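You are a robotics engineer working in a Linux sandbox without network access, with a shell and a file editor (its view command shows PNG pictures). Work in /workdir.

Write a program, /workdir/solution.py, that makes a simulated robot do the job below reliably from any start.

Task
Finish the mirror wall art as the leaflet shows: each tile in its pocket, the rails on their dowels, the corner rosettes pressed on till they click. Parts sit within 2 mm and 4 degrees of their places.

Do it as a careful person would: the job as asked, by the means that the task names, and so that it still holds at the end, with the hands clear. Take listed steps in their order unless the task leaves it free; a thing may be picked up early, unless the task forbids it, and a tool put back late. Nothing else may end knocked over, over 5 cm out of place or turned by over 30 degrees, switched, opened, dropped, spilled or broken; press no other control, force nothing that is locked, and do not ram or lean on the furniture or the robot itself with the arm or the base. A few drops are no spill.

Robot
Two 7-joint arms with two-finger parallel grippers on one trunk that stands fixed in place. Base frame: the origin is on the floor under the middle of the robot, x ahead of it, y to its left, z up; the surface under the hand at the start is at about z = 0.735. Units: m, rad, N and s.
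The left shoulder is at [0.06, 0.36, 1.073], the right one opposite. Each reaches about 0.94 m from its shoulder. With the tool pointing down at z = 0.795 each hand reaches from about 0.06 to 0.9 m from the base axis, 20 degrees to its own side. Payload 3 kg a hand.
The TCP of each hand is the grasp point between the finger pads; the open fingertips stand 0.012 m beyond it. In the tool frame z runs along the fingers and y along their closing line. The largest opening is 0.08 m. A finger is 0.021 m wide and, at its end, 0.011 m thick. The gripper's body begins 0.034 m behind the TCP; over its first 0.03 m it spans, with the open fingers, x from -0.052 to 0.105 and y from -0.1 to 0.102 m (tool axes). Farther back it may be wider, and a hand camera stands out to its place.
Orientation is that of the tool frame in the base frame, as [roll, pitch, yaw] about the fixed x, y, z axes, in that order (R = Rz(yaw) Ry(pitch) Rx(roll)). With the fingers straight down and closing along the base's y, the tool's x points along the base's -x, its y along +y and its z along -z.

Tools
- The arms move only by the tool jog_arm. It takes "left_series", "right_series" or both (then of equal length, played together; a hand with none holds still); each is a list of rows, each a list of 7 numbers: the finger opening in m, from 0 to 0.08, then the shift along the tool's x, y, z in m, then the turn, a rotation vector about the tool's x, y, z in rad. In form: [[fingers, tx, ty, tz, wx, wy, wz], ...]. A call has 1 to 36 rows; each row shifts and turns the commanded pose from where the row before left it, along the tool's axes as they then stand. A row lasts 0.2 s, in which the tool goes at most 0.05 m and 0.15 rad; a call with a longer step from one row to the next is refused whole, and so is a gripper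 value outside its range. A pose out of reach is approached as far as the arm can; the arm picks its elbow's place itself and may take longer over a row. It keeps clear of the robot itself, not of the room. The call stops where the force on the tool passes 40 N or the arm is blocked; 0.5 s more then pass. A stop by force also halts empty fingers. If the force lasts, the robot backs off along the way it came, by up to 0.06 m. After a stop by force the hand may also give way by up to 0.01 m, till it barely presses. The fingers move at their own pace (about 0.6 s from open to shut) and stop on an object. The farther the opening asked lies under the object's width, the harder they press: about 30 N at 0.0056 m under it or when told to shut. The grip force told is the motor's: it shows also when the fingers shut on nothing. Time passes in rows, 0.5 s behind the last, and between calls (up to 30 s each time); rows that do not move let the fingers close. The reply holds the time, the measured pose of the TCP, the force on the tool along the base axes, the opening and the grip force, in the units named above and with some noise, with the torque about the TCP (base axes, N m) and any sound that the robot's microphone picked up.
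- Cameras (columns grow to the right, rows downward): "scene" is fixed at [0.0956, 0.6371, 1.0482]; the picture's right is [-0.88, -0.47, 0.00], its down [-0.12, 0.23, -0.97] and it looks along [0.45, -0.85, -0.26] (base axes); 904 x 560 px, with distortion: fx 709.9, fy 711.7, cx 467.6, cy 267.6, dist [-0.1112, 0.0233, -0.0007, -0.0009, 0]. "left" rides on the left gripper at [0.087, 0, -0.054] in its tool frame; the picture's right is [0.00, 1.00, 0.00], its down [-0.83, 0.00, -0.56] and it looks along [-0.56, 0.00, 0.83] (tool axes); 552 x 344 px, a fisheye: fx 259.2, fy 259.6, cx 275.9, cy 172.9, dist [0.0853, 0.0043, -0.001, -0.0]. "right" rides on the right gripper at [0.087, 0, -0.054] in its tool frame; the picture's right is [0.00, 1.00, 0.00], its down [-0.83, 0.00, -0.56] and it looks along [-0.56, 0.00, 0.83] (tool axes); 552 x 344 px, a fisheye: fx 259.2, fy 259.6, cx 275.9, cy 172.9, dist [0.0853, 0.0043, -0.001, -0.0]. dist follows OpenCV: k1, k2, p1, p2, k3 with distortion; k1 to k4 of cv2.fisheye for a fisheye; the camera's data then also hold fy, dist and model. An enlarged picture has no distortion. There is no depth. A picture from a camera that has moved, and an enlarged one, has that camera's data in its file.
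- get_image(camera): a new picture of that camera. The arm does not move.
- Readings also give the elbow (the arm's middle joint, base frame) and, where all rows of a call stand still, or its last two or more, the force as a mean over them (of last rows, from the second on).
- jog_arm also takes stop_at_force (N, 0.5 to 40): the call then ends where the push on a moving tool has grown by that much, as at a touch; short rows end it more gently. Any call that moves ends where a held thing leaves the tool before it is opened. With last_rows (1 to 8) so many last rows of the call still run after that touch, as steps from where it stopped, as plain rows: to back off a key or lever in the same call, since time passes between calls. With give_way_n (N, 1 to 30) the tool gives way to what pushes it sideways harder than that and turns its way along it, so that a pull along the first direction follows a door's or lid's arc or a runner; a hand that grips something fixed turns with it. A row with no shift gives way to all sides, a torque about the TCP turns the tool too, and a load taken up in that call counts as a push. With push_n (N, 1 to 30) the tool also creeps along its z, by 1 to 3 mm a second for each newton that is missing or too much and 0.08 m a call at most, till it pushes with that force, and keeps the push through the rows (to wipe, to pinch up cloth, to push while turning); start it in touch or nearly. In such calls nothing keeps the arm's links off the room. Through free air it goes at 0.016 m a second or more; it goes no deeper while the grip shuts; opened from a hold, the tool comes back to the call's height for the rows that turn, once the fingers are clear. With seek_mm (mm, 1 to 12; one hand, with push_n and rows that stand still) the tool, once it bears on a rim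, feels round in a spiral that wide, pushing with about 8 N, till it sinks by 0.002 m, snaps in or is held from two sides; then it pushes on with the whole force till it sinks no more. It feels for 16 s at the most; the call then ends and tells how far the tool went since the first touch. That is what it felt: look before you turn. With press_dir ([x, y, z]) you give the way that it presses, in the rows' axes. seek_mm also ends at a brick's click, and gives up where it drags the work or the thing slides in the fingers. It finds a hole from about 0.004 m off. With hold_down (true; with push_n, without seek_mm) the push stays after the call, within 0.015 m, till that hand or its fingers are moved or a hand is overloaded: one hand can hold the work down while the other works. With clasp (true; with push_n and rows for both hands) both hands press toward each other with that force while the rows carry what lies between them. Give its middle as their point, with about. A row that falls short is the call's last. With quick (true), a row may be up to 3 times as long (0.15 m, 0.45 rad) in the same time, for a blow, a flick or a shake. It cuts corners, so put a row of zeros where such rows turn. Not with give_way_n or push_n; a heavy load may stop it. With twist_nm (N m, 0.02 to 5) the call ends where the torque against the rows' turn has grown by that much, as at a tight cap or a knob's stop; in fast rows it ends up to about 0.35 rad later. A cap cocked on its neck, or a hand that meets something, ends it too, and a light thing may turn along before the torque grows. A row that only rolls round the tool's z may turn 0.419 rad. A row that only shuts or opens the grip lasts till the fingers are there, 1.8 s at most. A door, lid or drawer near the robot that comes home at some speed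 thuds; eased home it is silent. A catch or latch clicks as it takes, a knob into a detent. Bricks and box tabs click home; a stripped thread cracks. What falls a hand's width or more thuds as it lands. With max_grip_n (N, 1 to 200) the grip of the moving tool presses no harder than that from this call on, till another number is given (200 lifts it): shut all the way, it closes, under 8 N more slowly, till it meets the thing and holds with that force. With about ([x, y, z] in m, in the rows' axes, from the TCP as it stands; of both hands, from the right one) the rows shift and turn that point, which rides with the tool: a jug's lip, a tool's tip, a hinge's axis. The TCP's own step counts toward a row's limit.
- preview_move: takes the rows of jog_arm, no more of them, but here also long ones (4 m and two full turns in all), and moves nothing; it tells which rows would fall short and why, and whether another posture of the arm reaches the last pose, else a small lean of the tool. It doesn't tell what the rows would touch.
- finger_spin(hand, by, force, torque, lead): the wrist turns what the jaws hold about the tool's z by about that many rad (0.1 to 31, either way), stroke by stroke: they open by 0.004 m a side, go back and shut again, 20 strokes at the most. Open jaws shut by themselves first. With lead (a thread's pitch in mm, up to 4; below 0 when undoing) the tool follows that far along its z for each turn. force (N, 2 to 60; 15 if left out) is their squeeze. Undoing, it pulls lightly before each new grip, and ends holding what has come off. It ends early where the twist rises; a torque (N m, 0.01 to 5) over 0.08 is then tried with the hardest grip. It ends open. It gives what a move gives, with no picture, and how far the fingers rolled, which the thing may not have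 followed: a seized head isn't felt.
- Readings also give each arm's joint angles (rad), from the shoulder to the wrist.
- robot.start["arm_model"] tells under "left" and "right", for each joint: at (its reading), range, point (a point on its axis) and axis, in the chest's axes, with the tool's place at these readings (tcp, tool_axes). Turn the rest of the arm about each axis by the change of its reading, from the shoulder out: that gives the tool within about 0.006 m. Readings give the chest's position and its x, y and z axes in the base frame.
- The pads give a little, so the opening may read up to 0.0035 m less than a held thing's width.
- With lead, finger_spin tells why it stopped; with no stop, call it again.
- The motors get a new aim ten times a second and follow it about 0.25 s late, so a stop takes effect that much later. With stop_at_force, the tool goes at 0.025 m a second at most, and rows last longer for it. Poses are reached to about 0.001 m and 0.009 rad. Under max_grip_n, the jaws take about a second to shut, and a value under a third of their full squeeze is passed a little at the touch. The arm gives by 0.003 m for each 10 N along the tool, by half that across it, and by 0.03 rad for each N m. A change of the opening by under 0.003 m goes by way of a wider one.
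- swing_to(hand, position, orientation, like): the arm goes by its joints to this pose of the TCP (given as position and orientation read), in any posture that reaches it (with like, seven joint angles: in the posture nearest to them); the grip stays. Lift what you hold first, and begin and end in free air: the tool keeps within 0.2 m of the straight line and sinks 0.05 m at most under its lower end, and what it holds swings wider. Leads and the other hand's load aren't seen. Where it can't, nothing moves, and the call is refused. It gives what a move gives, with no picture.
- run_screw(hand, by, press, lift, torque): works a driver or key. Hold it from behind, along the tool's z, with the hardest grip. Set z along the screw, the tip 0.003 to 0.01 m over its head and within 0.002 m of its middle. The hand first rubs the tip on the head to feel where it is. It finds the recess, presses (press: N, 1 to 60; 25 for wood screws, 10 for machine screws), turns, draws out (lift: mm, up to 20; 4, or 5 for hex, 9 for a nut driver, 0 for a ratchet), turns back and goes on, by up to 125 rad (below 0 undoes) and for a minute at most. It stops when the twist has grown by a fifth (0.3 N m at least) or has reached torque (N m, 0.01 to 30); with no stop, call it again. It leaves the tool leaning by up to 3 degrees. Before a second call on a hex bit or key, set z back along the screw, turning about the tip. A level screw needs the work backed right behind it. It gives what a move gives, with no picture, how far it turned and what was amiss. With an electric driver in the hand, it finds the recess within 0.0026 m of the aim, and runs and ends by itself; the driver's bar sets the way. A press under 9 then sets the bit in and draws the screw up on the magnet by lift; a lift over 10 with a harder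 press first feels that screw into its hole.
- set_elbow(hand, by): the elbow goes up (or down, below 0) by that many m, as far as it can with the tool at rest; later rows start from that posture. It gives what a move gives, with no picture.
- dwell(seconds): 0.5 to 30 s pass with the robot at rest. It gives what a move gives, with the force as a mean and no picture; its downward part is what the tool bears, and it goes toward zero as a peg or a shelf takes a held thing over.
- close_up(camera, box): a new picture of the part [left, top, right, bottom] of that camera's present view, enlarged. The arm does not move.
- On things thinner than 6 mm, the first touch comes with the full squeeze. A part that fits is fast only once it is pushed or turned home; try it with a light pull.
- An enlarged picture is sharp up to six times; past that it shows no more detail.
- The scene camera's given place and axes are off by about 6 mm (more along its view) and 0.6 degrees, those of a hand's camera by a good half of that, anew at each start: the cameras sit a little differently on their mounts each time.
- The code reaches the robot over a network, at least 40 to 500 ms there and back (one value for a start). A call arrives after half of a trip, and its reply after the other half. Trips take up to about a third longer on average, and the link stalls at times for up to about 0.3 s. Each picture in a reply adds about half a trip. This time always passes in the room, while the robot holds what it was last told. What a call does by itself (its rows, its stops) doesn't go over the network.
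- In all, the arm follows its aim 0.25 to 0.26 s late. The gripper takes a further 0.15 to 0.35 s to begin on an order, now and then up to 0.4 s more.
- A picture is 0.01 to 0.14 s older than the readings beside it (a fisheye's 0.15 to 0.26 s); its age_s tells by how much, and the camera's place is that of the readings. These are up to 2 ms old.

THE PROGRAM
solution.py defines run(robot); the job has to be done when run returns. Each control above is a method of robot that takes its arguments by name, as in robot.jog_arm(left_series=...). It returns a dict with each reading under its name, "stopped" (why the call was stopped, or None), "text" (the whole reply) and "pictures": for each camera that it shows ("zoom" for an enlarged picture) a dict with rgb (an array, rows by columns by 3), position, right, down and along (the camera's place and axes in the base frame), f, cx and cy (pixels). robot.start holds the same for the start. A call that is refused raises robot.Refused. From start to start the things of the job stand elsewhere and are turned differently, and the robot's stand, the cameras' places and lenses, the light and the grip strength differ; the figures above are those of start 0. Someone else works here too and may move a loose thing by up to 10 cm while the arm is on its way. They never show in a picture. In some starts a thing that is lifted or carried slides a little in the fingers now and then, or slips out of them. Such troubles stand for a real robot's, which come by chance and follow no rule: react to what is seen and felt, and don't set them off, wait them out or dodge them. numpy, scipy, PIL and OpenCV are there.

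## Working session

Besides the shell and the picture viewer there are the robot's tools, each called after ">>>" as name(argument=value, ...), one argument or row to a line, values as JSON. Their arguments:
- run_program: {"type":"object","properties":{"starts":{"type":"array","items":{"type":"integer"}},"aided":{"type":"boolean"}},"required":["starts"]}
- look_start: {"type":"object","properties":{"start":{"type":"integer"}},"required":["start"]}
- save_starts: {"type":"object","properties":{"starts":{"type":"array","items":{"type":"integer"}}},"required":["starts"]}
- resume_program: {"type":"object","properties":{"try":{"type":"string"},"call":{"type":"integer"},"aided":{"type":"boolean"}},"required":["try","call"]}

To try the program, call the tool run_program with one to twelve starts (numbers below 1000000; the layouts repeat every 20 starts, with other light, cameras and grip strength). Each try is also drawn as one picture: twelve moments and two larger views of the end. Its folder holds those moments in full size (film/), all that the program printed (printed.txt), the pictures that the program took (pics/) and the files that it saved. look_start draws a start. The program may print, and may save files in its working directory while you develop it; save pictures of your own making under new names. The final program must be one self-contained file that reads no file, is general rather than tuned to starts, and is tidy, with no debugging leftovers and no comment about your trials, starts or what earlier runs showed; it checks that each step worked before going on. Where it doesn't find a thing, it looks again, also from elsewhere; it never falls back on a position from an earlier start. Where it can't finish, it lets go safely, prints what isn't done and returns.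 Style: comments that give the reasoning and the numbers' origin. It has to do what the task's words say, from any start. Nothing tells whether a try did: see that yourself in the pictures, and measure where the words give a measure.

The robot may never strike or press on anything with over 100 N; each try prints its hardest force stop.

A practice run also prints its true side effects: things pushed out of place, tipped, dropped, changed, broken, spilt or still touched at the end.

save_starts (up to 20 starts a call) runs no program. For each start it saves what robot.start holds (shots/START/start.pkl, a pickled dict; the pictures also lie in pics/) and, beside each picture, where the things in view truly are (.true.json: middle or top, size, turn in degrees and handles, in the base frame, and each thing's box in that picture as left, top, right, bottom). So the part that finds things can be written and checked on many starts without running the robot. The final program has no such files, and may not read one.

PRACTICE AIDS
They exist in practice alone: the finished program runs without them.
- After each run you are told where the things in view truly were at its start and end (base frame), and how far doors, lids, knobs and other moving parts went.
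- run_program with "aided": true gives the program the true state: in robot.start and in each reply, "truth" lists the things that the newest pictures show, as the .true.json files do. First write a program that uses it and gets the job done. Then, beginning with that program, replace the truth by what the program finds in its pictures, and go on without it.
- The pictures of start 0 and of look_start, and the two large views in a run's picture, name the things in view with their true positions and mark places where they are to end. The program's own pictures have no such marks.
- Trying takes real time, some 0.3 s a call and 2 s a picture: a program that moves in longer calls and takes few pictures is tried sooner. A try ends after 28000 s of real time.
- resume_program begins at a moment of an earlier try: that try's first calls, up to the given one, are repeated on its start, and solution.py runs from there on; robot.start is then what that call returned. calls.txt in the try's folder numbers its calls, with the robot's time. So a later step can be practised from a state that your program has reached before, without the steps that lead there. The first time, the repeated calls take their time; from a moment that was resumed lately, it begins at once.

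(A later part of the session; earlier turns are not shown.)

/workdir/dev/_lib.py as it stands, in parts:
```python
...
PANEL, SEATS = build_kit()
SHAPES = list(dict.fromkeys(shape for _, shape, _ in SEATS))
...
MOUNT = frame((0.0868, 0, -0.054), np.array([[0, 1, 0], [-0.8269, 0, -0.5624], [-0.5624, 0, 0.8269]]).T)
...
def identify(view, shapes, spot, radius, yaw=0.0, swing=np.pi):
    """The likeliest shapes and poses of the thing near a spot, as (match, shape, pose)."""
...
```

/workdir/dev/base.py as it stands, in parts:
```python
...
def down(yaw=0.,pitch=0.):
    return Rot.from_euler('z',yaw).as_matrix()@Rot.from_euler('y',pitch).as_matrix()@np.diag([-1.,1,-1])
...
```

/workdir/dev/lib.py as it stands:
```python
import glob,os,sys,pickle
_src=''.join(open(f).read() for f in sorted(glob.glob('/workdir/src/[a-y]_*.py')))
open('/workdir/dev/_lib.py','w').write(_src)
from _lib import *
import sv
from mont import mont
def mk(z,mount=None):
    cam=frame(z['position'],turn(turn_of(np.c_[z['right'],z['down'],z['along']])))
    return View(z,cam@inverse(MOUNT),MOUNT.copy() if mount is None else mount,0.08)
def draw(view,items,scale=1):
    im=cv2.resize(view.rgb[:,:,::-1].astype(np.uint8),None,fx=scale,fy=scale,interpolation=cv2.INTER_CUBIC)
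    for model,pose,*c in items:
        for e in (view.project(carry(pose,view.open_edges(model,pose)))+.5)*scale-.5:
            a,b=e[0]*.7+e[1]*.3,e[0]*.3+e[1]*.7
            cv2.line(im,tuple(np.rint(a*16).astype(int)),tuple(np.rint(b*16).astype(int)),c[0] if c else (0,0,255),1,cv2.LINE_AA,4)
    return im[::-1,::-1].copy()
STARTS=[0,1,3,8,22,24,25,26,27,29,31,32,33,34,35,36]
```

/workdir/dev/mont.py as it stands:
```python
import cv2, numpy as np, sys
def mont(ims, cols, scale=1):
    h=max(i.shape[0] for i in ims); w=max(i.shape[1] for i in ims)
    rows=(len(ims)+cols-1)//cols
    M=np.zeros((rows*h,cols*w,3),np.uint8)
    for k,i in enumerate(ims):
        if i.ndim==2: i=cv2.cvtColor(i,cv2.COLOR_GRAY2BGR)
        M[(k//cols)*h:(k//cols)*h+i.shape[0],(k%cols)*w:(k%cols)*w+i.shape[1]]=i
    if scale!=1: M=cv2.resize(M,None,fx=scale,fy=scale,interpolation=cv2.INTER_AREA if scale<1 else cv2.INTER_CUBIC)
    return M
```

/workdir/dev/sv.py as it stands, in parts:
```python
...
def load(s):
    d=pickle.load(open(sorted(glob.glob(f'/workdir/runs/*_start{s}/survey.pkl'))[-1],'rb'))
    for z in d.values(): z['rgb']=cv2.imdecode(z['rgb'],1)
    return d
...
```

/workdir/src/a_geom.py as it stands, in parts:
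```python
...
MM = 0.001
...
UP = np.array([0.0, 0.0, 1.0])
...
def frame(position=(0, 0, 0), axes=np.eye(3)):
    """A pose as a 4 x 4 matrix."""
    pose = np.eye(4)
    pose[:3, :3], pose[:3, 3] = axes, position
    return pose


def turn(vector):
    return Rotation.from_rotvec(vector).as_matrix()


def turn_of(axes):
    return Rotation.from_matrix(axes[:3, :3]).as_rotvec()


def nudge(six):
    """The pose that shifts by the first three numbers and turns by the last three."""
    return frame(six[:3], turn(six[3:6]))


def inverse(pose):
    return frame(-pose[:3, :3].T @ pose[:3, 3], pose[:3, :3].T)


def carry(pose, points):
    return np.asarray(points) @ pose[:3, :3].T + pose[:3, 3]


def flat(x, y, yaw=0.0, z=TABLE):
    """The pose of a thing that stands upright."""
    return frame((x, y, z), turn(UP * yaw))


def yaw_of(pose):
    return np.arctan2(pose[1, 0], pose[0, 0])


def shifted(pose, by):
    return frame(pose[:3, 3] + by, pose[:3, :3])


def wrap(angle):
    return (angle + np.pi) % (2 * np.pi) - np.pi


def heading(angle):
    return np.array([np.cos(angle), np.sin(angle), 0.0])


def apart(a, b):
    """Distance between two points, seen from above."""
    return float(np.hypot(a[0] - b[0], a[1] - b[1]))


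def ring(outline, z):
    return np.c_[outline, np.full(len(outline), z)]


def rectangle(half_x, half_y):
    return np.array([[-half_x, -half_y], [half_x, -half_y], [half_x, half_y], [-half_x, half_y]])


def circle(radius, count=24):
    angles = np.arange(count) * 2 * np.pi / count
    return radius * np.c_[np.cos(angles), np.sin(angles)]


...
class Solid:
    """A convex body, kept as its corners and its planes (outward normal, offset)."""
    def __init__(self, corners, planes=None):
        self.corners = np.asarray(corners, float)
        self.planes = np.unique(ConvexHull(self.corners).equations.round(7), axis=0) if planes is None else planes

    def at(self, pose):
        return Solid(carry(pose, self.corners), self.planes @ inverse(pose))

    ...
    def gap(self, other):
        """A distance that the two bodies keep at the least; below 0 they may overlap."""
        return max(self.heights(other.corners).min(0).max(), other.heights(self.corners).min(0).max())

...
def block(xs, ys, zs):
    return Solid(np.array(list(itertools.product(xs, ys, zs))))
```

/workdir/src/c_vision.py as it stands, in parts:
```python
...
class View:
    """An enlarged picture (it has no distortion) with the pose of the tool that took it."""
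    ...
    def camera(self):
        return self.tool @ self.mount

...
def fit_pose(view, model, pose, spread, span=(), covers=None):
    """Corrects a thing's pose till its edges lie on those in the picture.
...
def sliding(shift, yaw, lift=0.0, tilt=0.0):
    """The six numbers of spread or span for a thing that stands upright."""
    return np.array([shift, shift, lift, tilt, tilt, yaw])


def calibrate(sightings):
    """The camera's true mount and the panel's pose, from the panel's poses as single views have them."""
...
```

```bash
cd /workdir/src && python3 - <<'E'
import pickle
s=pickle.load(open('/workdir/shots/0/start.pkl','rb')); m=s['arm_model']['left']; print(m['range'],m['axis'][-1]); print({k:v for k,v in s['pictures']['left'].items() if k!='rgb'})
E
cat > e_arm.py <<'E'

# ---------------------------------------------------------------- the arms

OPEN, TIP = 0.08, 12 * MM                          # widest opening; fingertips beyond the TCP
DOWN = np.diag([-1.0, 1.0, -1.0])                  # fingers down, camera toward the robot
# The hand in the tool's frame, from the robot's description and the pictures of it.
HAND = [block((-0.025, 0.025), ys, (-0.105, -0.034)) for ys in ((-0.104, 0), (0, 0.104))] + [
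    block((-0.052, 0), (-0.017, 0.017), (-0.08, -0.043)),                       # box opposite the camera
    Solid([(x, y, z) for y in (-0.016, 0.016)                                   # camera and its bracket
           for x, z in ((0.106, -0.066), (0.091, -0.046), (0.084, -0.081), (0.02, -0.055), (0.02, -0.105))]),
    block((-0.044, 0.044), (-0.09, 0.044), (-0.16, -0.105)),                    # flange
    Solid(np.vstack([ring(circle(0.07, 8), z) for z in (-0.16, -0.28)])),       # wrist
]


def hand_pose(position, yaw, lean=(0, 0, 0)):
    """The tool pointing down, turned by yaw, then leaned by a level rotation vector."""
    return frame(position, turn(lean) @ turn(UP * yaw) @ DOWN)


def toward(bearing, angle):
    """The lean that points the fingers along a bearing."""
    return np.cross(heading(bearing), UP) * angle


def yaw_and_lean(pose):
    axis = np.cross(pose[:3, 2], UP)
    lean = axis / np.sinc(np.arccos(np.clip(-pose[2, 2], -1, 1)) / np.pi)
    return yaw_of(turn(-lean) @ pose[:3, :3] @ DOWN), lean


def camera_pose(target, distance, yaw, pitch):
    """The tool's pose at which its camera looks at a point from a distance."""
    pose = hand_pose((0, 0, 0), yaw, toward(yaw + np.pi, pitch))
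    return shifted(pose, target - carry(pose @ MOUNT, (0, 0, distance)))


def clearance(solids, obstacles, enough=0.03):
    """The least gap between two sets of solids, counted up to enough."""
    least = enough
    for solid in solids:
        low, high = solid.box
        for other in obstacles:
            if max((other.box[0] - high).max(), (low - other.box[1]).max()) < least:
                least = min(least, solid.gap(other))
    return least


class Arm:
    """One arm: its newest readings, its moves, and its camera."""

    def __init__(self, robot, side):
        self.robot, self.side = robot, side
        model = robot.start["arm_model"][side]
        self.shoulder = np.add(model["point"][0], robot.start["chest position"])
        # The last joint turns the tool about its z; this is its range, counted as a yaw from above.
        self.yaws = np.sort(np.array(model["range"][6]) * np.sign(model["axis"][6][2]))
        self.mount, self.calibrated, self.grip = MOUNT, False, OPEN
        self.read(robot.start)
        self.lens = robot.start["pictures"][side]
        # A picture's own pose is steadier than a reading, but may sit a little off from it.
        self.offset = self.pose[:3, 3] - self.tool_of(self.lens)[:3, 3]

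    def read(self, reply):
        self.pose = frame(reply[self.side + "_position"],
                          Rotation.from_euler("xyz", reply[self.side + "_orientation"]).as_matrix())
        self.opening = reply[self.side + "_grip_width"]
        self.force = np.array(reply.get(self.side + "_mean force", reply[self.side + "_ft_force"]))
        self.reply, self.stopped = reply, reply.get("stopped")
        return reply

    @property
    def position(self):
        return self.pose[:3, 3]

    def wrist_yaw(self, pose):
        """The tool's yaw as the last joint has it, counted through that joint's range."""
        bearing = np.arctan2(*(pose[:3, 3] - self.shoulder)[1::-1])
        return wrap(yaw_and_lean(pose)[0] - bearing - self.yaws.mean()) + self.yaws.mean()

    def slack(self, pose):
        """How much reach is left. The wrist joints meet 0.207 m behind the TCP and 0.088 m to
        its side, and the stretched arm is 0.719 m long (from the arm's model)."""
        back = self.shoulder - carry(pose, (0, 0, -0.207))
        along = back @ pose[:3, 2]
        return 0.719 - np.hypot(along, np.sqrt(back @ back - along ** 2) - 0.088)

    def reaches(self, pose):
        """The yaw margin covers the elbow's swing, which the arm chooses itself."""
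        return self.slack(pose) > 0.012 and self.yaws[0] + 0.4 < self.wrist_yaw(pose) < self.yaws[1] - 0.4

    def between(self, start, goal, step=0.045, swing=0.14):
        """Poses on the straight way to a goal, turning the way that the last joint allows."""
        (yaw, lean), (goal_yaw, goal_lean) = yaw_and_lean(start), yaw_and_lean(goal)
        by = wrap(goal_yaw - yaw)
        by += 2 * np.pi * np.round((self.wrist_yaw(goal) - self.wrist_yaw(start) - by) / (2 * np.pi))
        way = goal[:3, 3] - start[:3, 3]
        count = int(max(np.linalg.norm(way) / step, (abs(by) + np.linalg.norm(goal_lean - lean)) / swing)) + 1
        return [hand_pose(start[:3, 3] + way * share, yaw + by * share, lean + (goal_lean - lean) * share)
                for share in np.arange(1, count + 1) / count]

    def rows(self, poses):
        steps = [inverse(a) @ b for a, b in zip([self.pose] + poses, poses)]
        return [[float(value) for value in (self.grip, *step[:3, 3], *turn_of(step))] for step in steps]

    def jog(self, rows, **options):
        return self.read(self.robot.jog_arm(**{self.side + "_series": rows}, **options))

    def move(self, *goals, step=0.045, rest=2, **options):
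        """Goes through the goals; False if something stopped it. Rows of rest let the arm settle."""
        poses = []
        for goal in goals:
            poses += self.between(poses[-1] if poses else self.pose, goal, step)
        rows = self.rows(poses + poses[-1:] * rest)
        for first in range(0, len(rows), 36):
            if self.jog(rows[first:first + 36], **options)["stopped"]:
                return False
        return True

    def settle(self, goal):
        """The joints stick by some tenths of a mm, so the rest of the way is asked for again."""
        for _ in range(6):
            error = inverse(self.pose) @ goal
            if np.linalg.norm(error[:2, 3]) < 0.2 * MM and abs(error[2, 3]) < 0.6 * MM and abs(turn_of(error)[2]) < 0.004:
                return
            self.move(goal, rest=1)

    def fingers(self, opening, **options):
        self.grip = float(np.clip(opening, 0, OPEN))
        return self.jog(self.rows([self.pose] * 3), **options)

    @staticmethod
    def tool_of(picture):
        axes = turn(turn_of(np.column_stack([picture[key] for key in ("right", "down", "along")])))
        return frame(picture["position"], axes) @ inverse(MOUNT)

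    def look(self, points=None):
        """An enlarged picture that holds these points, or the widest that is of use."""
        lens, box = self.lens, (126, 0, 426, 290)
        if points is not None:
            seen = carry(inverse(self.pose @ self.mount), points)
            out = np.hypot(seen[:, 0], seen[:, 1]) + 1e-9
            angle = np.arctan2(out, seen[:, 2])
            radius = angle * np.polyval([*lens["dist"][3::-1], 1], angle ** 2)
            pixels = (lens["cx"], lens["cy"]) + lens["f"] * seen[:, :2] * (radius / out)[:, None]
            size = np.array(lens["rgb"].shape[1::-1]) - 1
            box = (*(pixels.min(0) - 2).clip(0, size - 20), *(pixels.max(0) + 2).clip(20, size))
        picture = self.robot.close_up(camera=self.side, box=[int(edge) for edge in box])["pictures"]["zoom"]
        return View(picture, shifted(self.tool_of(picture), self.offset), self.mount, self.opening)

E
python3 - <<'E'
s=open('/workdir/src/a_geom.py').read()
s=s.replace("if planes is None else planes\n","if planes is None else planes\n        self.box = self.corners.min(0), self.corners.max(0)\n")
open('/workdir/src/a_geom.py','w').write(s)
E
cat > /workdir/dev/xbase.py <<'E'

import pickle
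def log(*a):
    with open('log.txt','a') as f: print(*[np.round(x,2).tolist() if isinstance(x,np.ndarray) else (round(float(x),3) if isinstance(x,(float,np.floating)) else x) for x in a],file=f)
def six(T): return np.r_[T[:3,3]*1e3,np.degrees(turn_of(T))]
def keep(name,view,**k):
    pickle.dump(dict(rgb=cv2.imencode('.png',view.rgb.astype(np.uint8))[1],f=view.f,cx=view.centre[0]+.5,cy=view.centre[1]+.5,tool=view.tool,mount=view.mount,opening=view.opening,**k),open(name+'.pkl','wb'))
def things_of(r):
    T=r['truth']; return T if isinstance(T,list) else T['things']
def tname(t):
    if 'tile' in t['name']: return f"{t['name'].split()[0]} tile {t['size'][0]*1e3:.0f} x {t['size'][1]*1e3:.0f}"
    if 'rail' in t['name']: return t['name'].split()[0]+' rail'
    return 'rosette' if 'rosette' in t['name'] else t['name']
def setup(robot):
    L,R=Arm(robot,'left'),Arm(robot,'right'); T=things_of(robot.start)
    t=[t for t in T if 'panel' in t['name']][0]; P=flat(*t['centre'][:2],np.radians(t['yaw']))
    L.move(hand_pose([*L.position[:2],1.12],0),hand_pose([0.40,0.45,1.2],0))
    S=[]
    for yaw,pitch,d in [(0,0.55,0.3),(1.57,0.1,0.26),(0,0.1,0.22),(-1.3,0.45,0.26)]:
        R.move(camera_pose(P[:3,3]+[0,0,.02],d,yaw,pitch),rest=4); v=R.look(carry(P,ring(rectangle(.135,.1),.02)))
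        p,m=fit_pose(v,PANEL,P,sliding(.01,.05,.01,.02),sliding(.015,.03,.016)); S.append((v,p)); log('cal',m,v.f)
    R.mount,P,res=calibrate(S); log('res',res,six(P))
    return L,R,T,P
E
cat > /workdir/dev/x1.py <<'E'

def run(robot):
    L,R,T,P=setup(robot)
    rows=R.rows([R.pose@nudge([0,0,.01,0,0,0])]); log(robot.preview_move(right_series=rows+[[.08,-.9,0,0,0,0,0],[.08,.9,0,0,0,0,0],[.08,0,0,0,0,0,3.],[.08,0,0,0,0,0,2.]]))
    R.move(hand_pose([P[0,3],P[1,3],.86],0)); placed=[]
    for k,(step,sh,seat) in enumerate(SEATS[:10]):
        t=[t for t in T if tname(t)==sh.name][0]; c=np.array(t['centre'])
        if apart(c,R.shoulder)>.76 or c[0]>P[0,3]+.15: continue
        R.grip=0.06
        R.move(hand_pose([c[0],c[1],.825],0)); v=R.look(c+ring(rectangle(.045,.045),0))
        m,s2,pose=identify(v,SHAPES[:10],c,.012)[0]; log(sh.name,'|',s2.name,m)
        if s2 is not sh: continue
        opts=[pose@hand_pose([0,0,.0188],y) for y in (0,np.pi)]
        opts=[g for g in opts if R.reaches(g) and R.reaches(P@seat@inverse(pose)@g)]
        if not opts: log('no option'); continue
        g=opts[0]; R.grip=sh.width+.012
        R.move(shifted(g,UP*.06),shifted(g,UP*.02)); R.move(g,stop_at_force=5,rest=0); log('down',R.stopped,six(inverse(g)@R.pose))
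        R.settle(g); R.fingers(0); log('grip',R.opening*1e3,R.reply['right_grip_force'],R.force,six(inverse(g)@R.pose))
        held=inverse(R.pose)@pose; held=inverse(inverse(held)); 
        h0=inverse(hand_pose([0,0,.0188],0 if held[0,0]<0 else np.pi)); h0[[0,2],3]=held[[0,2],3]
        goal=P@seat@inverse(h0)
        R.move(shifted(R.pose,UP*.07),shifted(goal,UP*.055),shifted(goal,UP*.019),rest=3)
        v=R.look(carry(R.pose,ring(rectangle(.05,.045),.025))); keep(f'h{k}',v,held=h0,P=P,k=k,placed=list(placed))
        a,ma=fit_pose(v,sh,v.tool@h0,[.002,.0005,.0003,.005,.005,.01],[.003,0,0,0,0,0],covers=[])
        b,mb=fit_pose(v,sh,v.tool@h0,[.003,.001,.003,.02,.05,.02],[.003,0,.003,0,.06,0],covers=[])
        cov=v.fingers()+[x.at(a) for x in sh.solids]+[x.at(P@SEATS[j][2]) for j in placed for x in SEATS[j][1].solids]
        P2,mp=fit_pose(v,PANEL,P,sliding(.001,.005,.0003),sliding(.002,0),covers=cov)
        log(' f',v.f,'tight',ma,six(inverse(v.tool@h0)@a),'free',mb,six(inverse(v.tool@h0)@b),'panel',mp,six(inverse(P)@P2))
        held=inverse(v.tool)@a; goal=P2@seat@inverse(held)
        R.move(shifted(goal,UP*.007),step=.005); t0=R.reply['time']; e0=six(inverse(shifted(goal,UP*.007))@R.pose); R.settle(shifted(goal,UP*.007))
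        log(' above',e0,six(inverse(shifted(goal,UP*.007))@R.pose),R.reply['time']-t0)
        R.move(shifted(goal,-UP*.001),step=.001,stop_at_force=4,rest=0); log(' in',R.stopped,six(inverse(goal)@R.pose),R.force)
        if (R.pose-goal)[2,3]>.0015:
            R.jog(R.rows([R.pose]*3),push_n=6,seek_mm=3); log(' seek',R.reply['text'][:400],six(inverse(goal)@R.pose))
        R.fingers(sh.width+.004); log(' open',R.opening*1e3,R.force); R.move(shifted(R.pose,UP*.06)); placed.append(k)
    R.move(camera_pose(P[:3,3],.25,0,.3)); v=R.look(carry(P,ring(rectangle(.135,.1),.02))); keep('end',v,P=P,placed=placed)
E
cat > /workdir/dev/mk.sh <<'E'
#!/bin/bash
# experiment build: library + helpers + experiment
cat /workdir/src/[a-y]_*.py /workdir/dev/xbase.py /workdir/dev/$1.py > /workdir/solution.py && python3 -c "import ast;ast.parse(open('/workdir/solution.py').read())"
E
chmod +x /workdir/dev/mk.sh; /workdir/dev/mk.sh x1; cd /workdir/dev; python3 - <<'E'
from lib import *
p=hand_pose([1,2,3],.7,toward(.3,.9)); print(yaw_and_lean(p),toward(.3,.9),p[:3,2])
import base
print(np.abs(camera_pose(np.array([.4,0,.7]),.3,.5,.4)[:3,:3]-base.down(.5,.4)).max())
E
```

```text
[[-2.86234, 2.86234], [-1.72788, 1.72788], [-2.86234, 2.86234], [0.10472, 3.03687], [-2.86234, 2.86234], [-0.57596, 3.12414], [-3.64774, 2.07694]] [-0.0001, 0.0, 1.0]
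{'position': array([0.3199, 0.058 , 1.1005]), 'right': array([4.e-04, 1.e+00, 1.e-04]), 'down': array([ 8.268e-01, -4.000e-04,  5.626e-01]), 'along': array([ 5.626e-01, -1.000e-04, -8.268e-01]), 'f': 259.2, 'cx': 275.9, 'cy': 172.9, 'fy': 259.6, 'dist': array([ 0.0853,  0.0043, -0.001 , -0.    ]), 'model': 'fisheye', 'age_s': 0.198}
(np.float64(0.7), array([ 0.26596819, -0.85980284,  0.        ])) [ 0.26596819 -0.85980284  0.        ] [ 0.74834078  0.23148893 -0.62160997]
1.1102230246251565e-16
```

>>> run_program(
  starts=[22,26],
  aided=true,
)

```text
start 22: the program ran to its end; ended at 287 s after 131 calls; force stops 0; side effects: none; picture: runs/012_start22/film.png
truly, at the start (base frame, m): painted art panel middle [0.52, -0.246, 0.745], turned -91.0 degrees; gold mirror tile middle [0.56, 0.038, 0.742], turned 77.0 degrees; black mirror tile middle [0.526, 0.158, 0.742], turned -17.0 degrees; silver mirror tile middle [0.743, 0.126, 0.742], turned 119.0 degrees; silver mirror tile middle [0.409, 0.055, 0.742], turned 97.0 degrees; gold mirror tile middle [0.415, 0.238, 0.742], turned -152.0 degrees; silver mirror tile middle [0.473, 0.059, 0.742], turned -129.0 degrees; black mirror tile middle [0.709, -0.053, 0.742], turned 150.0 degrees; black mirror tile middle [0.39, 0.152, 0.742], turned 126.0 degrees; silver mirror tile middle [0.732, 0.06, 0.742], turned -153.0 degrees; gold mirror tile middle [0.45, -0.041, 0.742], turned -28.0 degrees; long frame rail middle [0.532, -0.424, 0.746], turned 0.0 degrees; long frame rail middle [0.567, -0.473, 0.746], turned -5.0 degrees; short frame rail middle [0.546, -0.556, 0.746], turned 0.0 degrees; short frame rail middle [0.539, -0.612, 0.746], turned 8.0 degrees; corner rosette middle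 [0.639, 0.024, 0.754], turned 89.0 degrees
truly, at the end (base frame, m): painted art panel middle [0.515, -0.253, 0.745], turned -92.0 degrees; gold mirror tile middle [0.56, 0.038, 0.742], turned 77.0 degrees; black mirror tile middle [0.55, -0.212, 0.758], turned -80.0 degrees; silver mirror tile middle [0.743, 0.126, 0.742], turned 119.0 degrees; silver mirror tile middle [0.409, 0.055, 0.742], turned 97.0 degrees; gold mirror tile middle [0.511, -0.226, 0.758], turned -80.0 degrees; silver mirror tile middle [0.519, -0.279, 0.758], turned -80.0 degrees; black mirror tile middle [0.709, -0.053, 0.742], turned 150.0 degrees; black mirror tile middle [0.472, -0.235, 0.763], turned -78.0 degrees; silver mirror tile middle [0.732, 0.06, 0.742], turned -153.0 degrees; gold mirror tile middle [0.49, -0.326, 0.763], turned -79.0 degrees; long frame rail middle [0.532, -0.424, 0.746], turned 0.0 degrees; long frame rail middle [0.567, -0.473, 0.746], turned -5.0 degrees; short frame rail middle [0.546, -0.556, 0.746], turned 0.0 degrees; short frame rail middle [0.539, -0.612, 0.746], turned 8.0 degrees; corner rosette middle [0.639, 0.024, 0.754], turned 89.0 degrees

start 26: the program ran to its end; ended at 255 s after 132 calls; force stops 0; side effects: none; picture: runs/012_start26/film.png
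truly, at the start (base frame, m): painted art panel middle [0.34, -0.18, 0.745], turned -91.0 degrees; gold mirror tile middle [0.544, 0.116, 0.742], turned 153.0 degrees; black mirror tile middle [0.243, 0.05, 0.742], turned 98.0 degrees; silver mirror tile middle [0.306, 0.274, 0.742], turned 23.0 degrees; silver mirror tile middle [0.556, -0.001, 0.742], turned 83.0 degrees; gold mirror tile middle [0.319, 0.108, 0.742], turned -13.0 degrees; silver mirror tile middle [0.443, 0.021, 0.742], turned 92.0 degrees; black mirror tile middle [0.469, 0.131, 0.742], turned 178.0 degrees; black mirror tile middle [0.31, 0.021, 0.742], turned 86.0 degrees; silver mirror tile middle [0.369, 0.019, 0.742], turned -40.0 degrees; gold mirror tile middle [0.443, 0.219, 0.742], turned -136.0 degrees; long frame rail middle [0.411, -0.38, 0.746], turned 4.0 degrees; long frame rail middle [0.423, -0.436, 0.746], turned 2.0 degrees; short frame rail middle [0.392, -0.483, 0.746], turned 2.0 degrees; short frame rail middle [0.377, -0.535, 0.746], turned 9.0 degrees; corner rosette middle [0.647, 0.087, 0.754], turned 97.0 degrees
truly, at the end (base frame, m): painted art panel middle [0.342, -0.183, 0.745], turned -91.0 degrees; gold mirror tile middle [0.544, 0.116, 0.742], turned 153.0 degrees; black mirror tile middle [0.243, 0.05, 0.742], turned 98.0 degrees; silver mirror tile middle [0.385, -0.186, 0.758], turned -80.0 degrees; silver mirror tile middle [0.556, -0.001, 0.742], turned 83.0 degrees; gold mirror tile middle [0.336, -0.155, 0.758], turned -80.0 degrees; silver mirror tile middle [0.443, 0.021, 0.742], turned 92.0 degrees; black mirror tile middle [0.392, 0.073, 0.742], turned -175.0 degrees; black mirror tile middle [0.31, 0.021, 0.742], turned 86.0 degrees;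 silver mirror tile middle [0.306, -0.221, 0.758], turned -79.0 degrees; gold mirror tile middle [0.312, -0.258, 0.758], turned -79.0 degrees; long frame rail middle [0.411, -0.38, 0.746], turned 4.0 degrees; long frame rail middle [0.423, -0.436, 0.746], turned 2.0 degrees; short frame rail middle [0.392, -0.483, 0.746], turned 2.0 degrees; short frame rail middle [0.377, -0.535, 0.746], turned 9.0 degrees; corner rosette middle [0.647, 0.087, 0.754], turned 97.0 degrees
```

```bash
cd /workdir/runs && cat 012_start22/log.txt; echo; grep -v "^{" 012_start26/log.txt
```

```text
cal 0.939 588.3
cal 0.943 528.0
cal 0.893 340.5
cal 0.931 424.0
res 0.19 [520.32, -245.84, 735.35, -0.0, -0.0, -91.04]
{'stopped': None, 'text': 'right hand would fall short: row 2, 3, 4, 5 (row 2: the arm is stretched; short by 0.341 m and 0.0 rad; another posture of the arm reaches the last pose)', 'right hand would fall short': 'row 2, 3, 4, 5 (row 2: the arm is stretched; short by 0.341 m and 0.0 rad; another posture of the arm reaches the last pose)', 'truth': [{'name': 'painted art panel', 'centre': [0.52, -0.246, 0.745], 'size': [0.298, 0.218, 0.021], 'yaw': -91.0, 'tilt': 0, 'foot_top_z': [0.735, 0.756]}, {'name': 'gold mirror tile', 'centre': [0.56, 0.038, 0.742], 'size': [0.047, 0.02, 0.014], 'yaw': 77.0, 'tilt': 0, 'foot_top_z': [0.735, 0.749]}, {'name': 'black mirror tile', 'centre': [0.526, 0.158, 0.742], 'size': [0.04, 0.02, 0.014], 'yaw': -17.0, 'tilt': 0, 'foot_top_z': [0.735, 0.749]}, {'name': 'silver mirror tile', 'centre': [0.743, 0.126, 0.742], 'size': [0.057, 0.02, 0.014], 'yaw': 119.0, 'tilt': 0, 'foot_top_z': [0.735, 0.749]}, {'name': 'silver mirror tile', 'centre': [0.409, 0.055, 0.742], 'size': [0.053, 0.03, 0.014], 'yaw': 97.0, 'tilt': 0, 'foot_top_z': [0.735, 0.749]},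 {'name': 'gold mirror tile', 'centre': [0.415, 0.238, 0.742], 'size': [0.06, 0.03, 0.014], 'yaw': -152.0, 'tilt': 0, 'foot_top_z': [0.735, 0.749]}, {'name': 'silver mirror tile', 'centre': [0.473, 0.059, 0.742], 'size': [0.05, 0.03, 0.014], 'yaw': -129.0, 'tilt': 0, 'foot_top_z': [0.735, 0.749]}, {'name': 'black mirror tile', 'centre': [0.709, -0.053, 0.742], 'size': [0.061, 0.03, 0.014], 'yaw': 150.0, 'tilt': 0, 'foot_top_z': [0.735, 0.749]}, {'name': 'black mirror tile', 'centre': [0.39, 0.152, 0.742], 'size': [0.055, 0.024, 0.014], 'yaw': 126.0, 'tilt': 0, 'foot_top_z': [0.735, 0.749]}, {'name': 'silver mirror tile', 'centre': [0.732, 0.06, 0.742], 'size': [0.045, 0.024, 0.014], 'yaw': -153.0, 'tilt': 0, 'foot_top_z': [0.735, 0.749]}, {'name': 'gold mirror tile', 'centre': [0.45, -0.041, 0.742], 'size': [0.058, 0.024, 0.014], 'yaw': -28.0, 'tilt': 0, 'foot_top_z': [0.735, 0.749]}, {'name': 'long frame rail', 'centre': [0.532, -0.424, 0.746], 'size': [0.243, 0.018, 0.022], 'yaw': 0.0, 'tilt': 0, 'foot_top_z': [0.735, 0.757]}, {'name': 'long frame rail', 'centre': [0.567, -0.473, 0.746], 'size': [0.243, 0.018, 0.022], 'yaw': -5.0, 'tilt': 0, 'foot_top_z': [0.735, 0.757]}, {'name': 'short frame rail', 'centre': [0.546, -0.556, 0.746], 'size': [0.163, 0.018, 0.022], 'yaw': 0.0, 'tilt': 0, 'foot_top_z': [0.735, 0.757]}, {'name': 'short frame rail', 'centre': [0.539, -0.612, 0.746], 'size': [0.163, 0.018, 0.022], 'yaw': 8.0, 'tilt': 0, 'foot_top_z': [0.735, 0.757]}, {'name': 'corner rosette', 'centre': [0.639, 0.024, 0.754], 'size': [0.036, 0.036, 0.038], 'yaw': 89.0, 'tilt': 0, 'foot_top_z': [0.735, 0.773]}], 'pictures': {}}
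silver tile 53 x 30 | silver tile 53 x 30 0.774
no option
gold tile 60 x 30 | gold tile 60 x 30 0.726
down None [0.72, 0.17, 0.23, -0.32, -0.0, 0.31]
grip 28.8 40.0 [0.13, -0.1, -0.05] [-0.3, -0.27, -0.07, -0.32, 0.0, -0.32]
 f 516.6 tight 0.658 [-0.13, 0.2, -1.14, 0.0, 0.34, -0.03] free 0.721 [-0.29, -0.08, -2.37, -0.78, -1.17, 0.54] panel 0.865 [-0.18, 0.01, -0.53, 0.0, -0.0, 0.02]
 above [-0.73, -0.62, 1.12, -0.09, 0.0, 0.2] [-0.87, 0.16, 0.02, 0.21, 0.23, 0.08] 6.7
 in stopped in row 9 (right hand): the force on the tool changed by as much as was asked; the commanded pose now lies on the row's line, as far along as the tool got [0.09, -0.57, -1.27, 0.21, 0.12, 0.08] [0.4, -1.0, 0.5]
 open 33.7 [0.04, -0.04, 0.28]
silver tile 50 x 30 | silver tile 50 x 30 0.797
down None [0.17, -0.36, 0.46, 0.03, 0.11, 0.21]
grip 28.6 40.4 [0.1, 0.01, 0.17] [0.27, 0.08, 0.06, 0.02, -0.23, -0.19]
 f 516.6 tight 0.652 [1.41, -0.13, 0.48, -0.13, -0.1, -0.41] free 0.759 [0.09, -0.17, 1.21, 0.04, 0.06, 0.07] panel 0.819 [0.47, 0.09, -0.51, 0.0, 0.0, 0.01]
 above [0.31, 0.31, -1.09, 0.04, -0.1, 0.09] [-0.73, 0.41, 0.2, 0.23, 0.3, 0.09] 6.7
 in stopped in row 6 (right hand): the force on the tool changed by as much as was asked; the commanded pose now lies on the row's line, as far along as the tool got [-0.43, 0.47, -3.1, 0.17, 0.07, 0.09] [0.6, -0.4, -0.4]
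 seek time: 123.4
left_position: [0.4005, 0.45, 1.1988]
left_orientation: [3.141, 0.0, 3.141]
left_ft_force: [0.3, 0.4, -0.3]
left_mean force: [-0.03, 0.03, 0.02]
left_wrist_torque: [-0.03, 0.01, 0.01]
left_grip_width: 0.08
left_grip_force: 0.0
left_joint angles: [0.248, -0.716, -0.367, 2.349, -0.237, 1.477, -0.01]
left_elbow: [-0.0776, 0.4262, 1.3622]
right_position: [0.52, -0.27, 0.769]
right_orientat [-0.67, -4.99, 0.09, -0.3, 0.07, 1.4]
 open 33.8 [0.3, -0.01, -0.02]
gold tile 47 x 20 | gold tile 47 x 20 0.777
no option
black tile 40 x 20 | black tile 40 x 20 0.706
down None [-1.27, 0.56, -0.1, -0.09, -0.11, 0.0]
grip 18.4 39.5 [0.12, -0.12, 0.05] [-0.18, 0.02, 0.7, 0.26, 0.11, 0.0]
 f 516.6 tight 0.677 [-0.84, 0.1, -0.14, -0.1, 0.06, 0.72] free 0.72 [-2.62, 0.07, -2.85, 0.11, -2.32, 0.2] panel 0.427 [0.57, -2.29, -0.1, -0.0, -0.0, 0.17]
 above [-0.38, -0.33, -0.1, 0.22, -0.29, 0.11] [0.32, 0.31, -0.4, 0.22, -0.29, 0.11] 6.7
 in stopped in row 9 (right hand): the force on the tool changed by as much as was asked; the commanded pose now lies on the row's line, as far along as the tool got [-0.12, 1.04, -1.51, 0.22, -0.29, 0.11] [-0.4, 0.1, 0.7]
 seek time: 176.7
left_position: [0.4004, 0.4502, 1.1989]
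left_orientation: [3.141, 0.0, 3.141]
left_ft_force: [0.1, 0.1, 0.9]
left_mean force: [0.07, 0.0, 0.01]
left_wrist_torque: [0.02, -0.02, 0.02]
left_grip_width: 0.08
left_grip_force: 0.1
left_joint angles: [0.246, -0.716, -0.365, 2.347, -0.237, 1.477, -0.012]
left_elbow: [-0.0776, 0.4262, 1.3622]
right_position: [0.5492, -0.2141, 0.7712]
right_ori [7.81, 4.93, -1.71, 0.28, -0.17, 1.03]
 open 23.7 [0.19, 0.31, -0.05]
black tile 55 x 24 | black tile 55 x 24 0.677
down None [1.15, -1.15, 0.8, -0.21, -0.11, 0.1]
grip 22.8 39.9 [-0.09, -0.21, -0.04] [-0.64, -0.22, 0.6, -0.02, 0.4, 0.05]
 f 516.6 tight 0.753 [0.45, -0.13, 0.83, -0.22, 0.22, 0.08] free 0.786 [0.84, -0.15, 1.98, 0.11, -0.66, 0.08] panel 0.199 [0.24, -1.12, -0.05, 0.0, 0.0, 0.12]
 above [2.08, -0.79, -0.54, -0.27, 0.22, 0.11] [0.01, -0.07, -0.03, 0.31, -0.07, 0.11] 6.8
 in stopped in row 4 (right hand): the force on the tool changed by as much as was asked; the commanded pose now lies on the row's line, as far along as the tool got [-0.15, -0.39, -5.53, 0.25, -0.07, 0.22] [0.0, -0.2, 0.0]
 seek time: 233.9
left_position: [0.4002, 0.4503, 1.199]
left_orientation: [3.141, 0.0, -3.14]
left_ft_force: [-0.5, 0.9, -0.4]
left_mean force: [-0.05, -0.01, 0.06]
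left_wrist_torque: [0.05, -0.01, 0.04]
left_grip_width: 0.08
left_grip_force: 0.1
left_joint angles: [0.244, -0.714, -0.365, 2.347, -0.236, 1.477, -0.012]
left_elbow: [-0.0776, 0.4262, 1.3622]
right_position: [0.4724, -0.2364, 0.7734]
right [3.46, -1.11, -4.75, -0.1, 0.39, -0.63]
 open 27.5 [-0.84, -0.02, 0.3]
gold tile 58 x 24 | gold tile 58 x 24 0.75
down None [0.38, 1.4, -0.06, 0.09, -0.29, -0.01]
grip 22.9 39.6 [0.12, 0.04, -0.09] [0.0, 0.02, -0.06, -0.09, 0.23, -0.01]
 f 516.6 tight 0.681 [-1.34, -0.23, 0.56, 0.01, -0.11, -0.37] free 0.671 [-0.76, -0.14, 2.1, -0.44, -2.22, -0.06] panel 0.256 [2.05, -1.59, -0.03, 0.0, -0.0, -0.51]
 above [1.5, 0.43, 0.02, -0.21, -0.11, 0.22] [0.29, 0.4, -0.48, -0.1, 0.18, 0.22] 6.9
 in stopped in row 5 (right hand): the force on the tool changed by as much as was asked; the commanded pose now lies on the row's line, as far along as the tool got [0.02, 0.25, -5.08, -0.1, 0.18, 0.22] [0.2, -0.4, -0.8]
 seek time: 279.2
left_position: [0.4004, 0.4504, 1.1989]
left_orientation: [3.141, 0.0, -3.14]
left_ft_force: [-0.3, -0.8, -0.5]
left_mean force: [-0.13, -0.01, -0.02]
left_wrist_torque: [0.02, -0.03, 0.06]
left_grip_width: 0.08
left_grip_force: 0.1
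left_joint angles: [0.243, -0.714, -0.363, 2.347, -0.236, 1.477, -0.012]
left_elbow: [-0.0767, 0.4222, 1.361]
right_position: [0.4908, -0.3297, 0.7745]
rig [-2.57, 0.47, -4.89, -0.03, 0.06, -0.59]
 open 27.7 [0.07, 0.11, 0.19]

cal 0.937 595.4
cal 0.929 519.9
cal 0.908 343.6
cal 0.917 423.4
res 0.154 [340.4, -179.09, 735.94, -0.0, -0.0, -91.56]
gold tile 60 x 30 | gold tile 60 x 30 0.802
down None [-0.88, 1.02, -0.39, -0.09, -0.0, 0.08]
grip 29.3 22.0 [0.15, -0.17, -0.13] [0.08, -0.14, -0.29, 0.21, 0.11, -0.21]
 f 432.7 tight 0.738 [-2.79, -0.34, 0.16, -0.04, -0.16, 0.03] free 0.711 [-1.7, -0.06, 1.52, 0.18, 0.71, -0.01] panel 0.839 [-0.06, -0.11, -0.1, -0.0, 0.0, -0.05]
 above [0.46, 0.02, 0.26, -0.01, -0.24, 0.23] [0.24, 0.69, 0.26, 0.28, -0.13, -0.05] 7.7
 in stopped in row 5 (right hand): the force on the tool changed by as much as was asked; the commanded pose now lies on the row's line, as far along as the tool got [0.73, 0.17, -4.14, 0.23, -0.01, 0.29] [-0.5, 0.0, 0.6]
 seek time: 65.8
left_position: [0.3999, 0.4507, 1.201]
left_orientation: [-3.141, 0.0, 3.142]
left_ft_force: [-0.1, -0.1, -0.6]
left_mean force: [0.0, 0.0, -0.02]
left_wrist_torque: [0.01, -0.02, -0.02]
left_grip_width: 0.0803
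left_grip_force: 0.1
left_joint angles: [0.145, -0.693, -0.295, 2.347, -0.188, 1.47, -0.065]
left_elbow: [-0.0765, 0.4036, 1.3654]
right_position: [0.3371, -0.157, 0.7698]
right_ [0.87, -0.51, 0.96, -0.13, 0.27, -0.34]
 open 33.8 [0.25, 0.23, -0.12]
silver tile 50 x 30 | silver tile 50 x 30 0.814
no option
black tile 61 x 30 | black tile 61 x 30 0.773
down None [-0.01, -1.87, 2.23, 0.21, -0.0, -0.05]
grip 0.1 17.1 [0.02, -0.06, 0.15] [-0.23, -0.16, 0.43, -0.49, 0.11, -0.05]
 f 432.7 tight 0.268 [-1.49, -0.16, 0.25, 0.03, -0.21, 0.19] free 0.275 [-0.86, -0.0, 2.92, 0.21, 3.04, -0.06] panel 0.609 [-1.31, 0.78, 0.03, -0.0, 0.0, -0.11]
 above [1.25, 0.13, -0.21, 0.0, 0.21, 0.07] [0.06, 0.01, 0.19, -0.06, -0.48, 0.01] 7.4
 in None [0.03, 1.33, 1.79, -0.06, 0.09, 0.01] [0.0, 0.3, 0.6]
 open 34.0 [-0.08, -0.07, -0.03]
black tile 40 x 20 | black tile 40 x 20 0.734
no option
silver tile 57 x 20 | silver tile 57 x 20 0.752
down None [1.33, 0.47, -0.21, 0.09, -0.0, -0.25]
grip 19.0 22.1 [0.04, -0.06, 0.08] [0.0, 0.78, -0.21, 0.03, -0.0, -0.14]
 f 432.7 tight 0.606 [-0.05, -0.19, -0.18, 0.09, 0.0, 0.13] free 0.757 [-0.84, -0.18, 2.11, -0.84, -0.29, -0.24] panel 0.852 [2.1, 1.05, -0.2, 0.0, 0.0, -0.06]
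 above [-0.53, 1.25, -0.36, -0.12, 0.34, -0.16] [0.26, 0.28, -0.26, 0.29, -0.12, -0.05] 7.5
 in None [0.8, 0.07, -0.26, -0.52, -0.12, 0.46] [0.3, -0.5, 0.8]
 open 24.2 [0.05, -0.24, -0.02]
black tile 55 x 24 | black tile 55 x 24 0.722
no option
silver tile 45 x 24 | silver tile 45 x 24 0.851
down None [0.14, -0.64, -0.56, 0.09, -0.29, 0.02]
grip 22.9 21.8 [-0.26, -0.16, -0.22] [-0.46, 0.51, 0.34, 0.21, -0.0, -0.27]
 f 432.7 tight 0.794 [-2.8, 0.28, 0.06, 0.13, 0.26, 0.6] free 0.772 [-1.88, 0.01, 0.72, 0.51, 0.17, 0.99] panel 0.885 [2.31, 1.29, -0.33, -0.0, 0.0, 0.03]
 above [-1.2, -0.32, 0.31, -0.07, -0.49, -0.15] [0.21, -0.28, 0.12, -0.07, 0.26, -0.15] 7.5
 in stopped in row 7 (right hand): the force on the tool changed by as much as was asked; the commanded pose now lies on the row's line, as far along as the tool got [-0.85, 0.05, -2.49, 0.04, 0.26, -0.15] [0.2, 0.3, -0.2]
 seek time: 205.1
left_position: [0.3998, 0.4511, 1.2009]
left_orientation: [-3.141, 0.0, 3.142]
left_ft_force: [-0.6, -0.1, 0.3]
left_mean force: [-0.02, 0.02, -0.03]
left_wrist_torque: [-0.05, 0.01, 0.0]
left_grip_width: 0.0803
left_grip_force: 0.1
left_joint angles: [0.143, -0.693, -0.293, 2.346, -0.187, 1.468, -0.066]
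left_elbow: [-0.0781, 0.4039, 1.3664]
right_position: [0.305, -0.2181, 0.7692]
rig [-1.47, -0.57, 0.81, -0.18, 0.03, -1.06]
 open 28.0 [-0.11, -0.02, 0.15]
gold tile 58 x 24 | gold tile 58 x 24 0.85
down None [0.16, 0.44, -1.13, -0.32, -0.29, -0.15]
grip 22.8 21.9 [-0.08, -0.03, 0.1] [0.72, -0.28, 0.77, 0.21, -0.4, -0.15]
 f 432.7 tight 0.725 [-0.93, -0.02, -0.32, -0.09, -0.31, -0.7] free 0.741 [-2.33, -0.05, -1.23, 0.39, 0.64, -0.94] panel 0.55 [1.29, 1.41, -0.4, 0.0, 0.0, 0.26]
 above [-1.18, 0.8, -1.32, -0.18, -0.1, 0.13] [0.67, -0.76, 0.18, 0.12, 0.13, 0.18] 7.5
 in None [-0.49, 0.43, 0.08, 0.12, -0.27, -0.1] [0.5, 0.4, 0.3]
 open 28.1 [0.03, 0.1, -0.13]
```

```bash
cd /workdir/dev && cat >> lib.py <<'E'
def ld(path):
    z=pickle.load(open(path,'rb')); z['rgb']=cv2.imdecode(z['rgb'],1); return View(z,z['tool'],z['mount'],z['opening']),z
def six(T): return np.r_[T[:3,3]*1e3,np.degrees(turn_of(T))].round(2)
E
python3 - <<'E'
from lib import *
ims=[]
for f in ['012_start22/h1','012_start22/h2','012_start22/h5','012_start22/h9','012_start26/h1','012_start26/h6','012_start26/h8','012_start26/h9']:
    v,z=ld(f'../runs/{f}.pkl'); sh=SEATS[z['k']][1]
    b,mb=fit_pose(v,sh,v.tool@z['held'],[.003,.001,.003,.02,.05,.02],[.003,0,.003,0,.06,0],covers=[])
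    ims.append(draw(v,[(sh,v.tool@z['held'],(0,255,0)),(sh,b)]))
cv2.imwrite('t.png',mont(ims,4,.9))
E
cat > x2.py <<'E'

def run(robot):
    L,R=Arm(robot,'left'),Arm(robot,'right')
    L.move(hand_pose([*L.position[:2],1.12],0),hand_pose([0.40,0.45,1.2],0))
    data=[]
    for pos,yaw in (([.5,-.25,.86],1.76),([.36,-.16,.86],1.76)):
        R.move(hand_pose(pos,yaw),rest=5); C=hand_pose(pos,yaw)
        def st(tag,d,n=1):
            nonlocal C
            R.jog([[.08,*d]]*n+[[.08,0,0,0,0,0,0]]); 
            for _ in range(n): C=C@nudge(np.array(d,float))
            data.append((tag,C,R.pose,R.reply['right_joint angles'],R.reply['time']))
        for _ in range(4): st('rest',[0]*6)
        for ax,dd in ((0,.0002),(1,.0002),(5,.002)):
            for sg,n in ((1,8),(-1,14),(1,6)):
                for _ in range(n): st(f'ax{ax}',np.eye(6)[ax]*sg*dd)
        for sg in (1,1,1,-1,-1,1,1): st('z',np.eye(6)[2]*.001*sg,4)
    pickle.dump(data,open('data.pkl','wb'))
E
./mk.sh x2
```

```text
(no output)
```

View /workdir/dev/t.png

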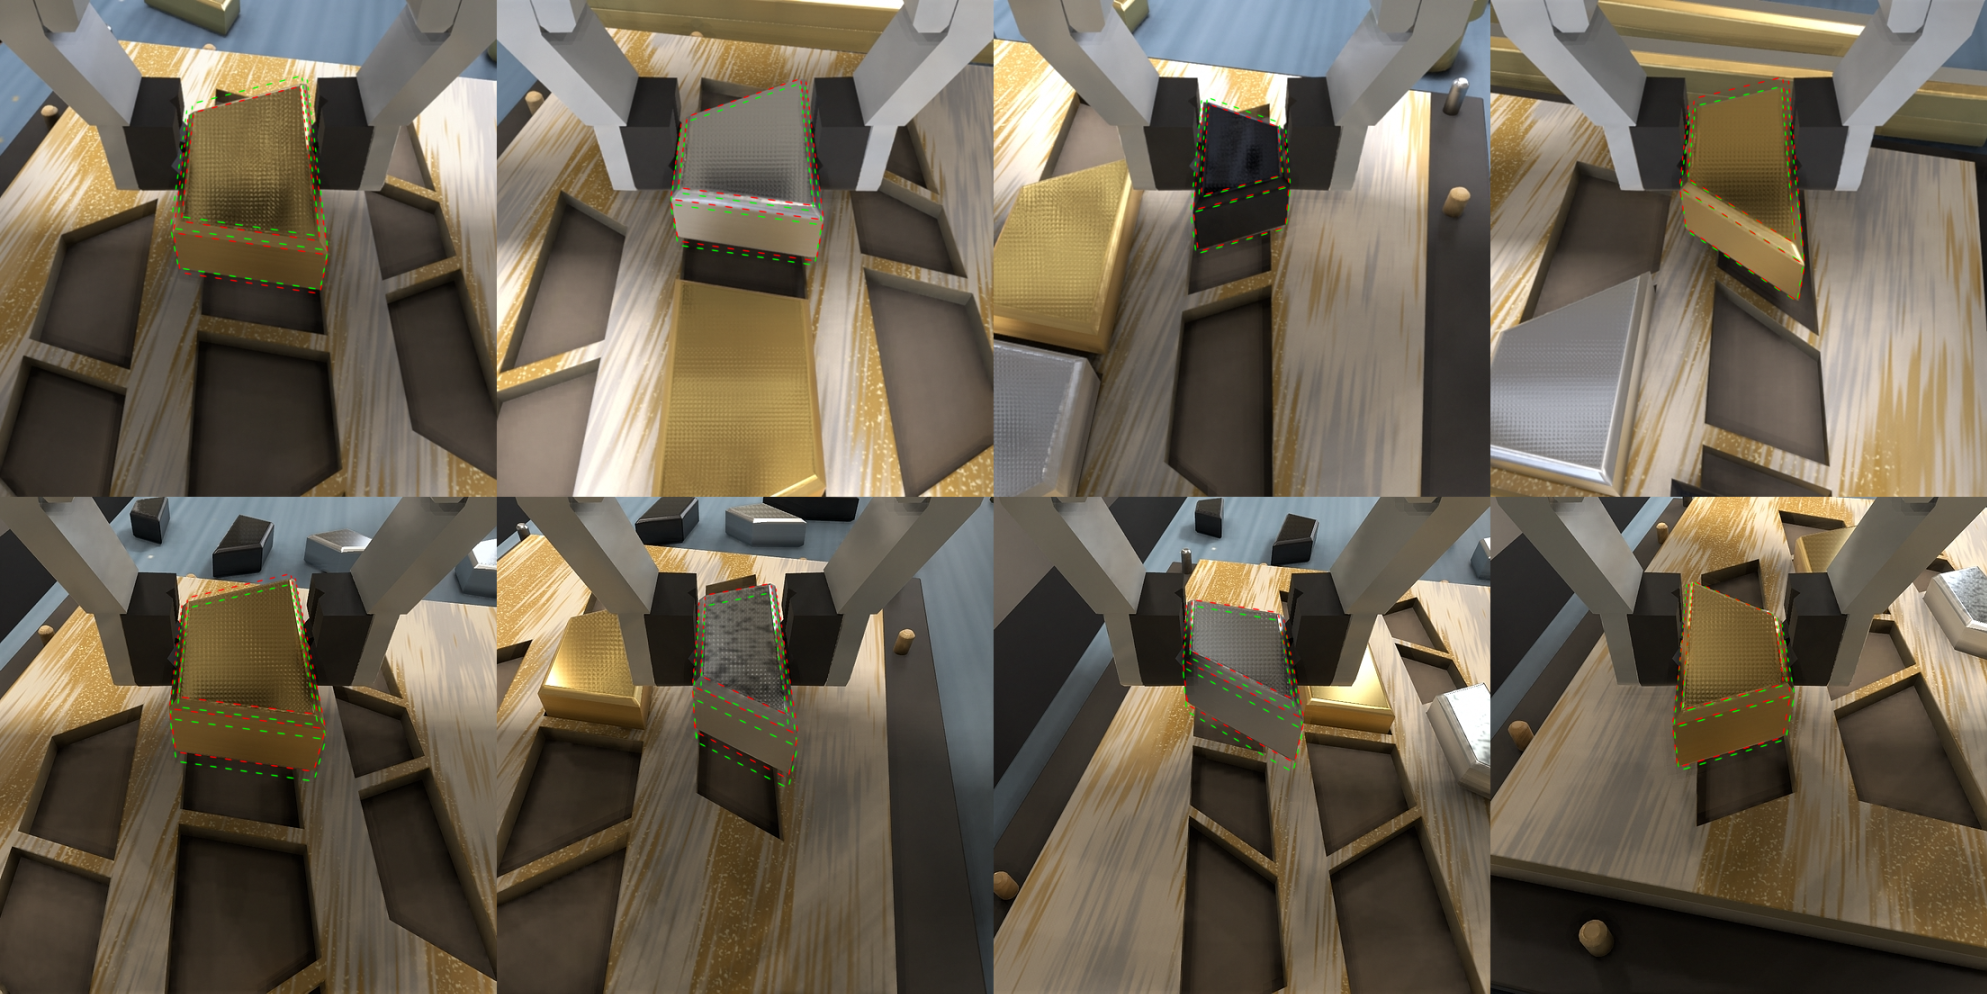

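>>> run_program(
  starts=[22],
)

```text
start 22: the program ran to its end; ended at 232 s after 193 calls; force stops 0; side effects: none; picture: runs/013_start22/film.png
truly, at the start (base frame, m): painted art panel middle [0.52, -0.246, 0.745], turned -91.0 degrees; gold mirror tile middle [0.56, 0.038, 0.742], turned 77.0 degrees; black mirror tile middle [0.526, 0.158, 0.742], turned -17.0 degrees; silver mirror tile middle [0.743, 0.126, 0.742], turned 119.0 degrees; silver mirror tile middle [0.409, 0.055, 0.742], turned 97.0 degrees; gold mirror tile middle [0.415, 0.238, 0.742], turned -152.0 degrees; silver mirror tile middle [0.473, 0.059, 0.742], turned -129.0 degrees; black mirror tile middle [0.709, -0.053, 0.742], turned 150.0 degrees; black mirror tile middle [0.39, 0.152, 0.742], turned 126.0 degrees; silver mirror tile middle [0.732, 0.06, 0.742], turned -153.0 degrees; gold mirror tile middle [0.45, -0.041, 0.742], turned -28.0 degrees; long frame rail middle [0.532, -0.424, 0.746], turned 0.0 degrees; long frame rail middle [0.567, -0.473, 0.746], turned -5.0 degrees; short frame rail middle [0.546, -0.556, 0.746], turned 0.0 degrees; short frame rail middle [0.539, -0.612, 0.746], turned 8.0 degrees; corner rosette middle [0.639, 0.024, 0.754], turned 89.0 degrees
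truly, at the end (base frame, m): painted art panel middle [0.52, -0.246, 0.745], turned -91.0 degrees; gold mirror tile middle [0.56, 0.038, 0.742], turned 77.0 degrees; black mirror tile middle [0.526, 0.158, 0.742], turned -17.0 degrees; silver mirror tile middle [0.743, 0.126, 0.742], turned 119.0 degrees; silver mirror tile middle [0.409, 0.055, 0.742], turned 97.0 degrees; gold mirror tile middle [0.415, 0.238, 0.742], turned -152.0 degrees; silver mirror tile middle [0.473, 0.059, 0.742], turned -129.0 degrees; black mirror tile middle [0.709, -0.053, 0.742], turned 150.0 degrees; black mirror tile middle [0.39, 0.152, 0.742], turned 126.0 degrees; silver mirror tile middle [0.732, 0.06, 0.742], turned -153.0 degrees; gold mirror tile middle [0.45, -0.041, 0.742], turned -28.0 degrees; long frame rail middle [0.532, -0.424, 0.746], turned 0.0 degrees; long frame rail middle [0.567, -0.473, 0.746], turned -5.0 degrees; short frame rail middle [0.546, -0.556, 0.746], turned 0.0 degrees; short frame rail middle [0.539, -0.612, 0.746], turned 8.0 degrees; corner rosette middle [0.639, 0.024, 0.754], turned 89.0 degrees
```

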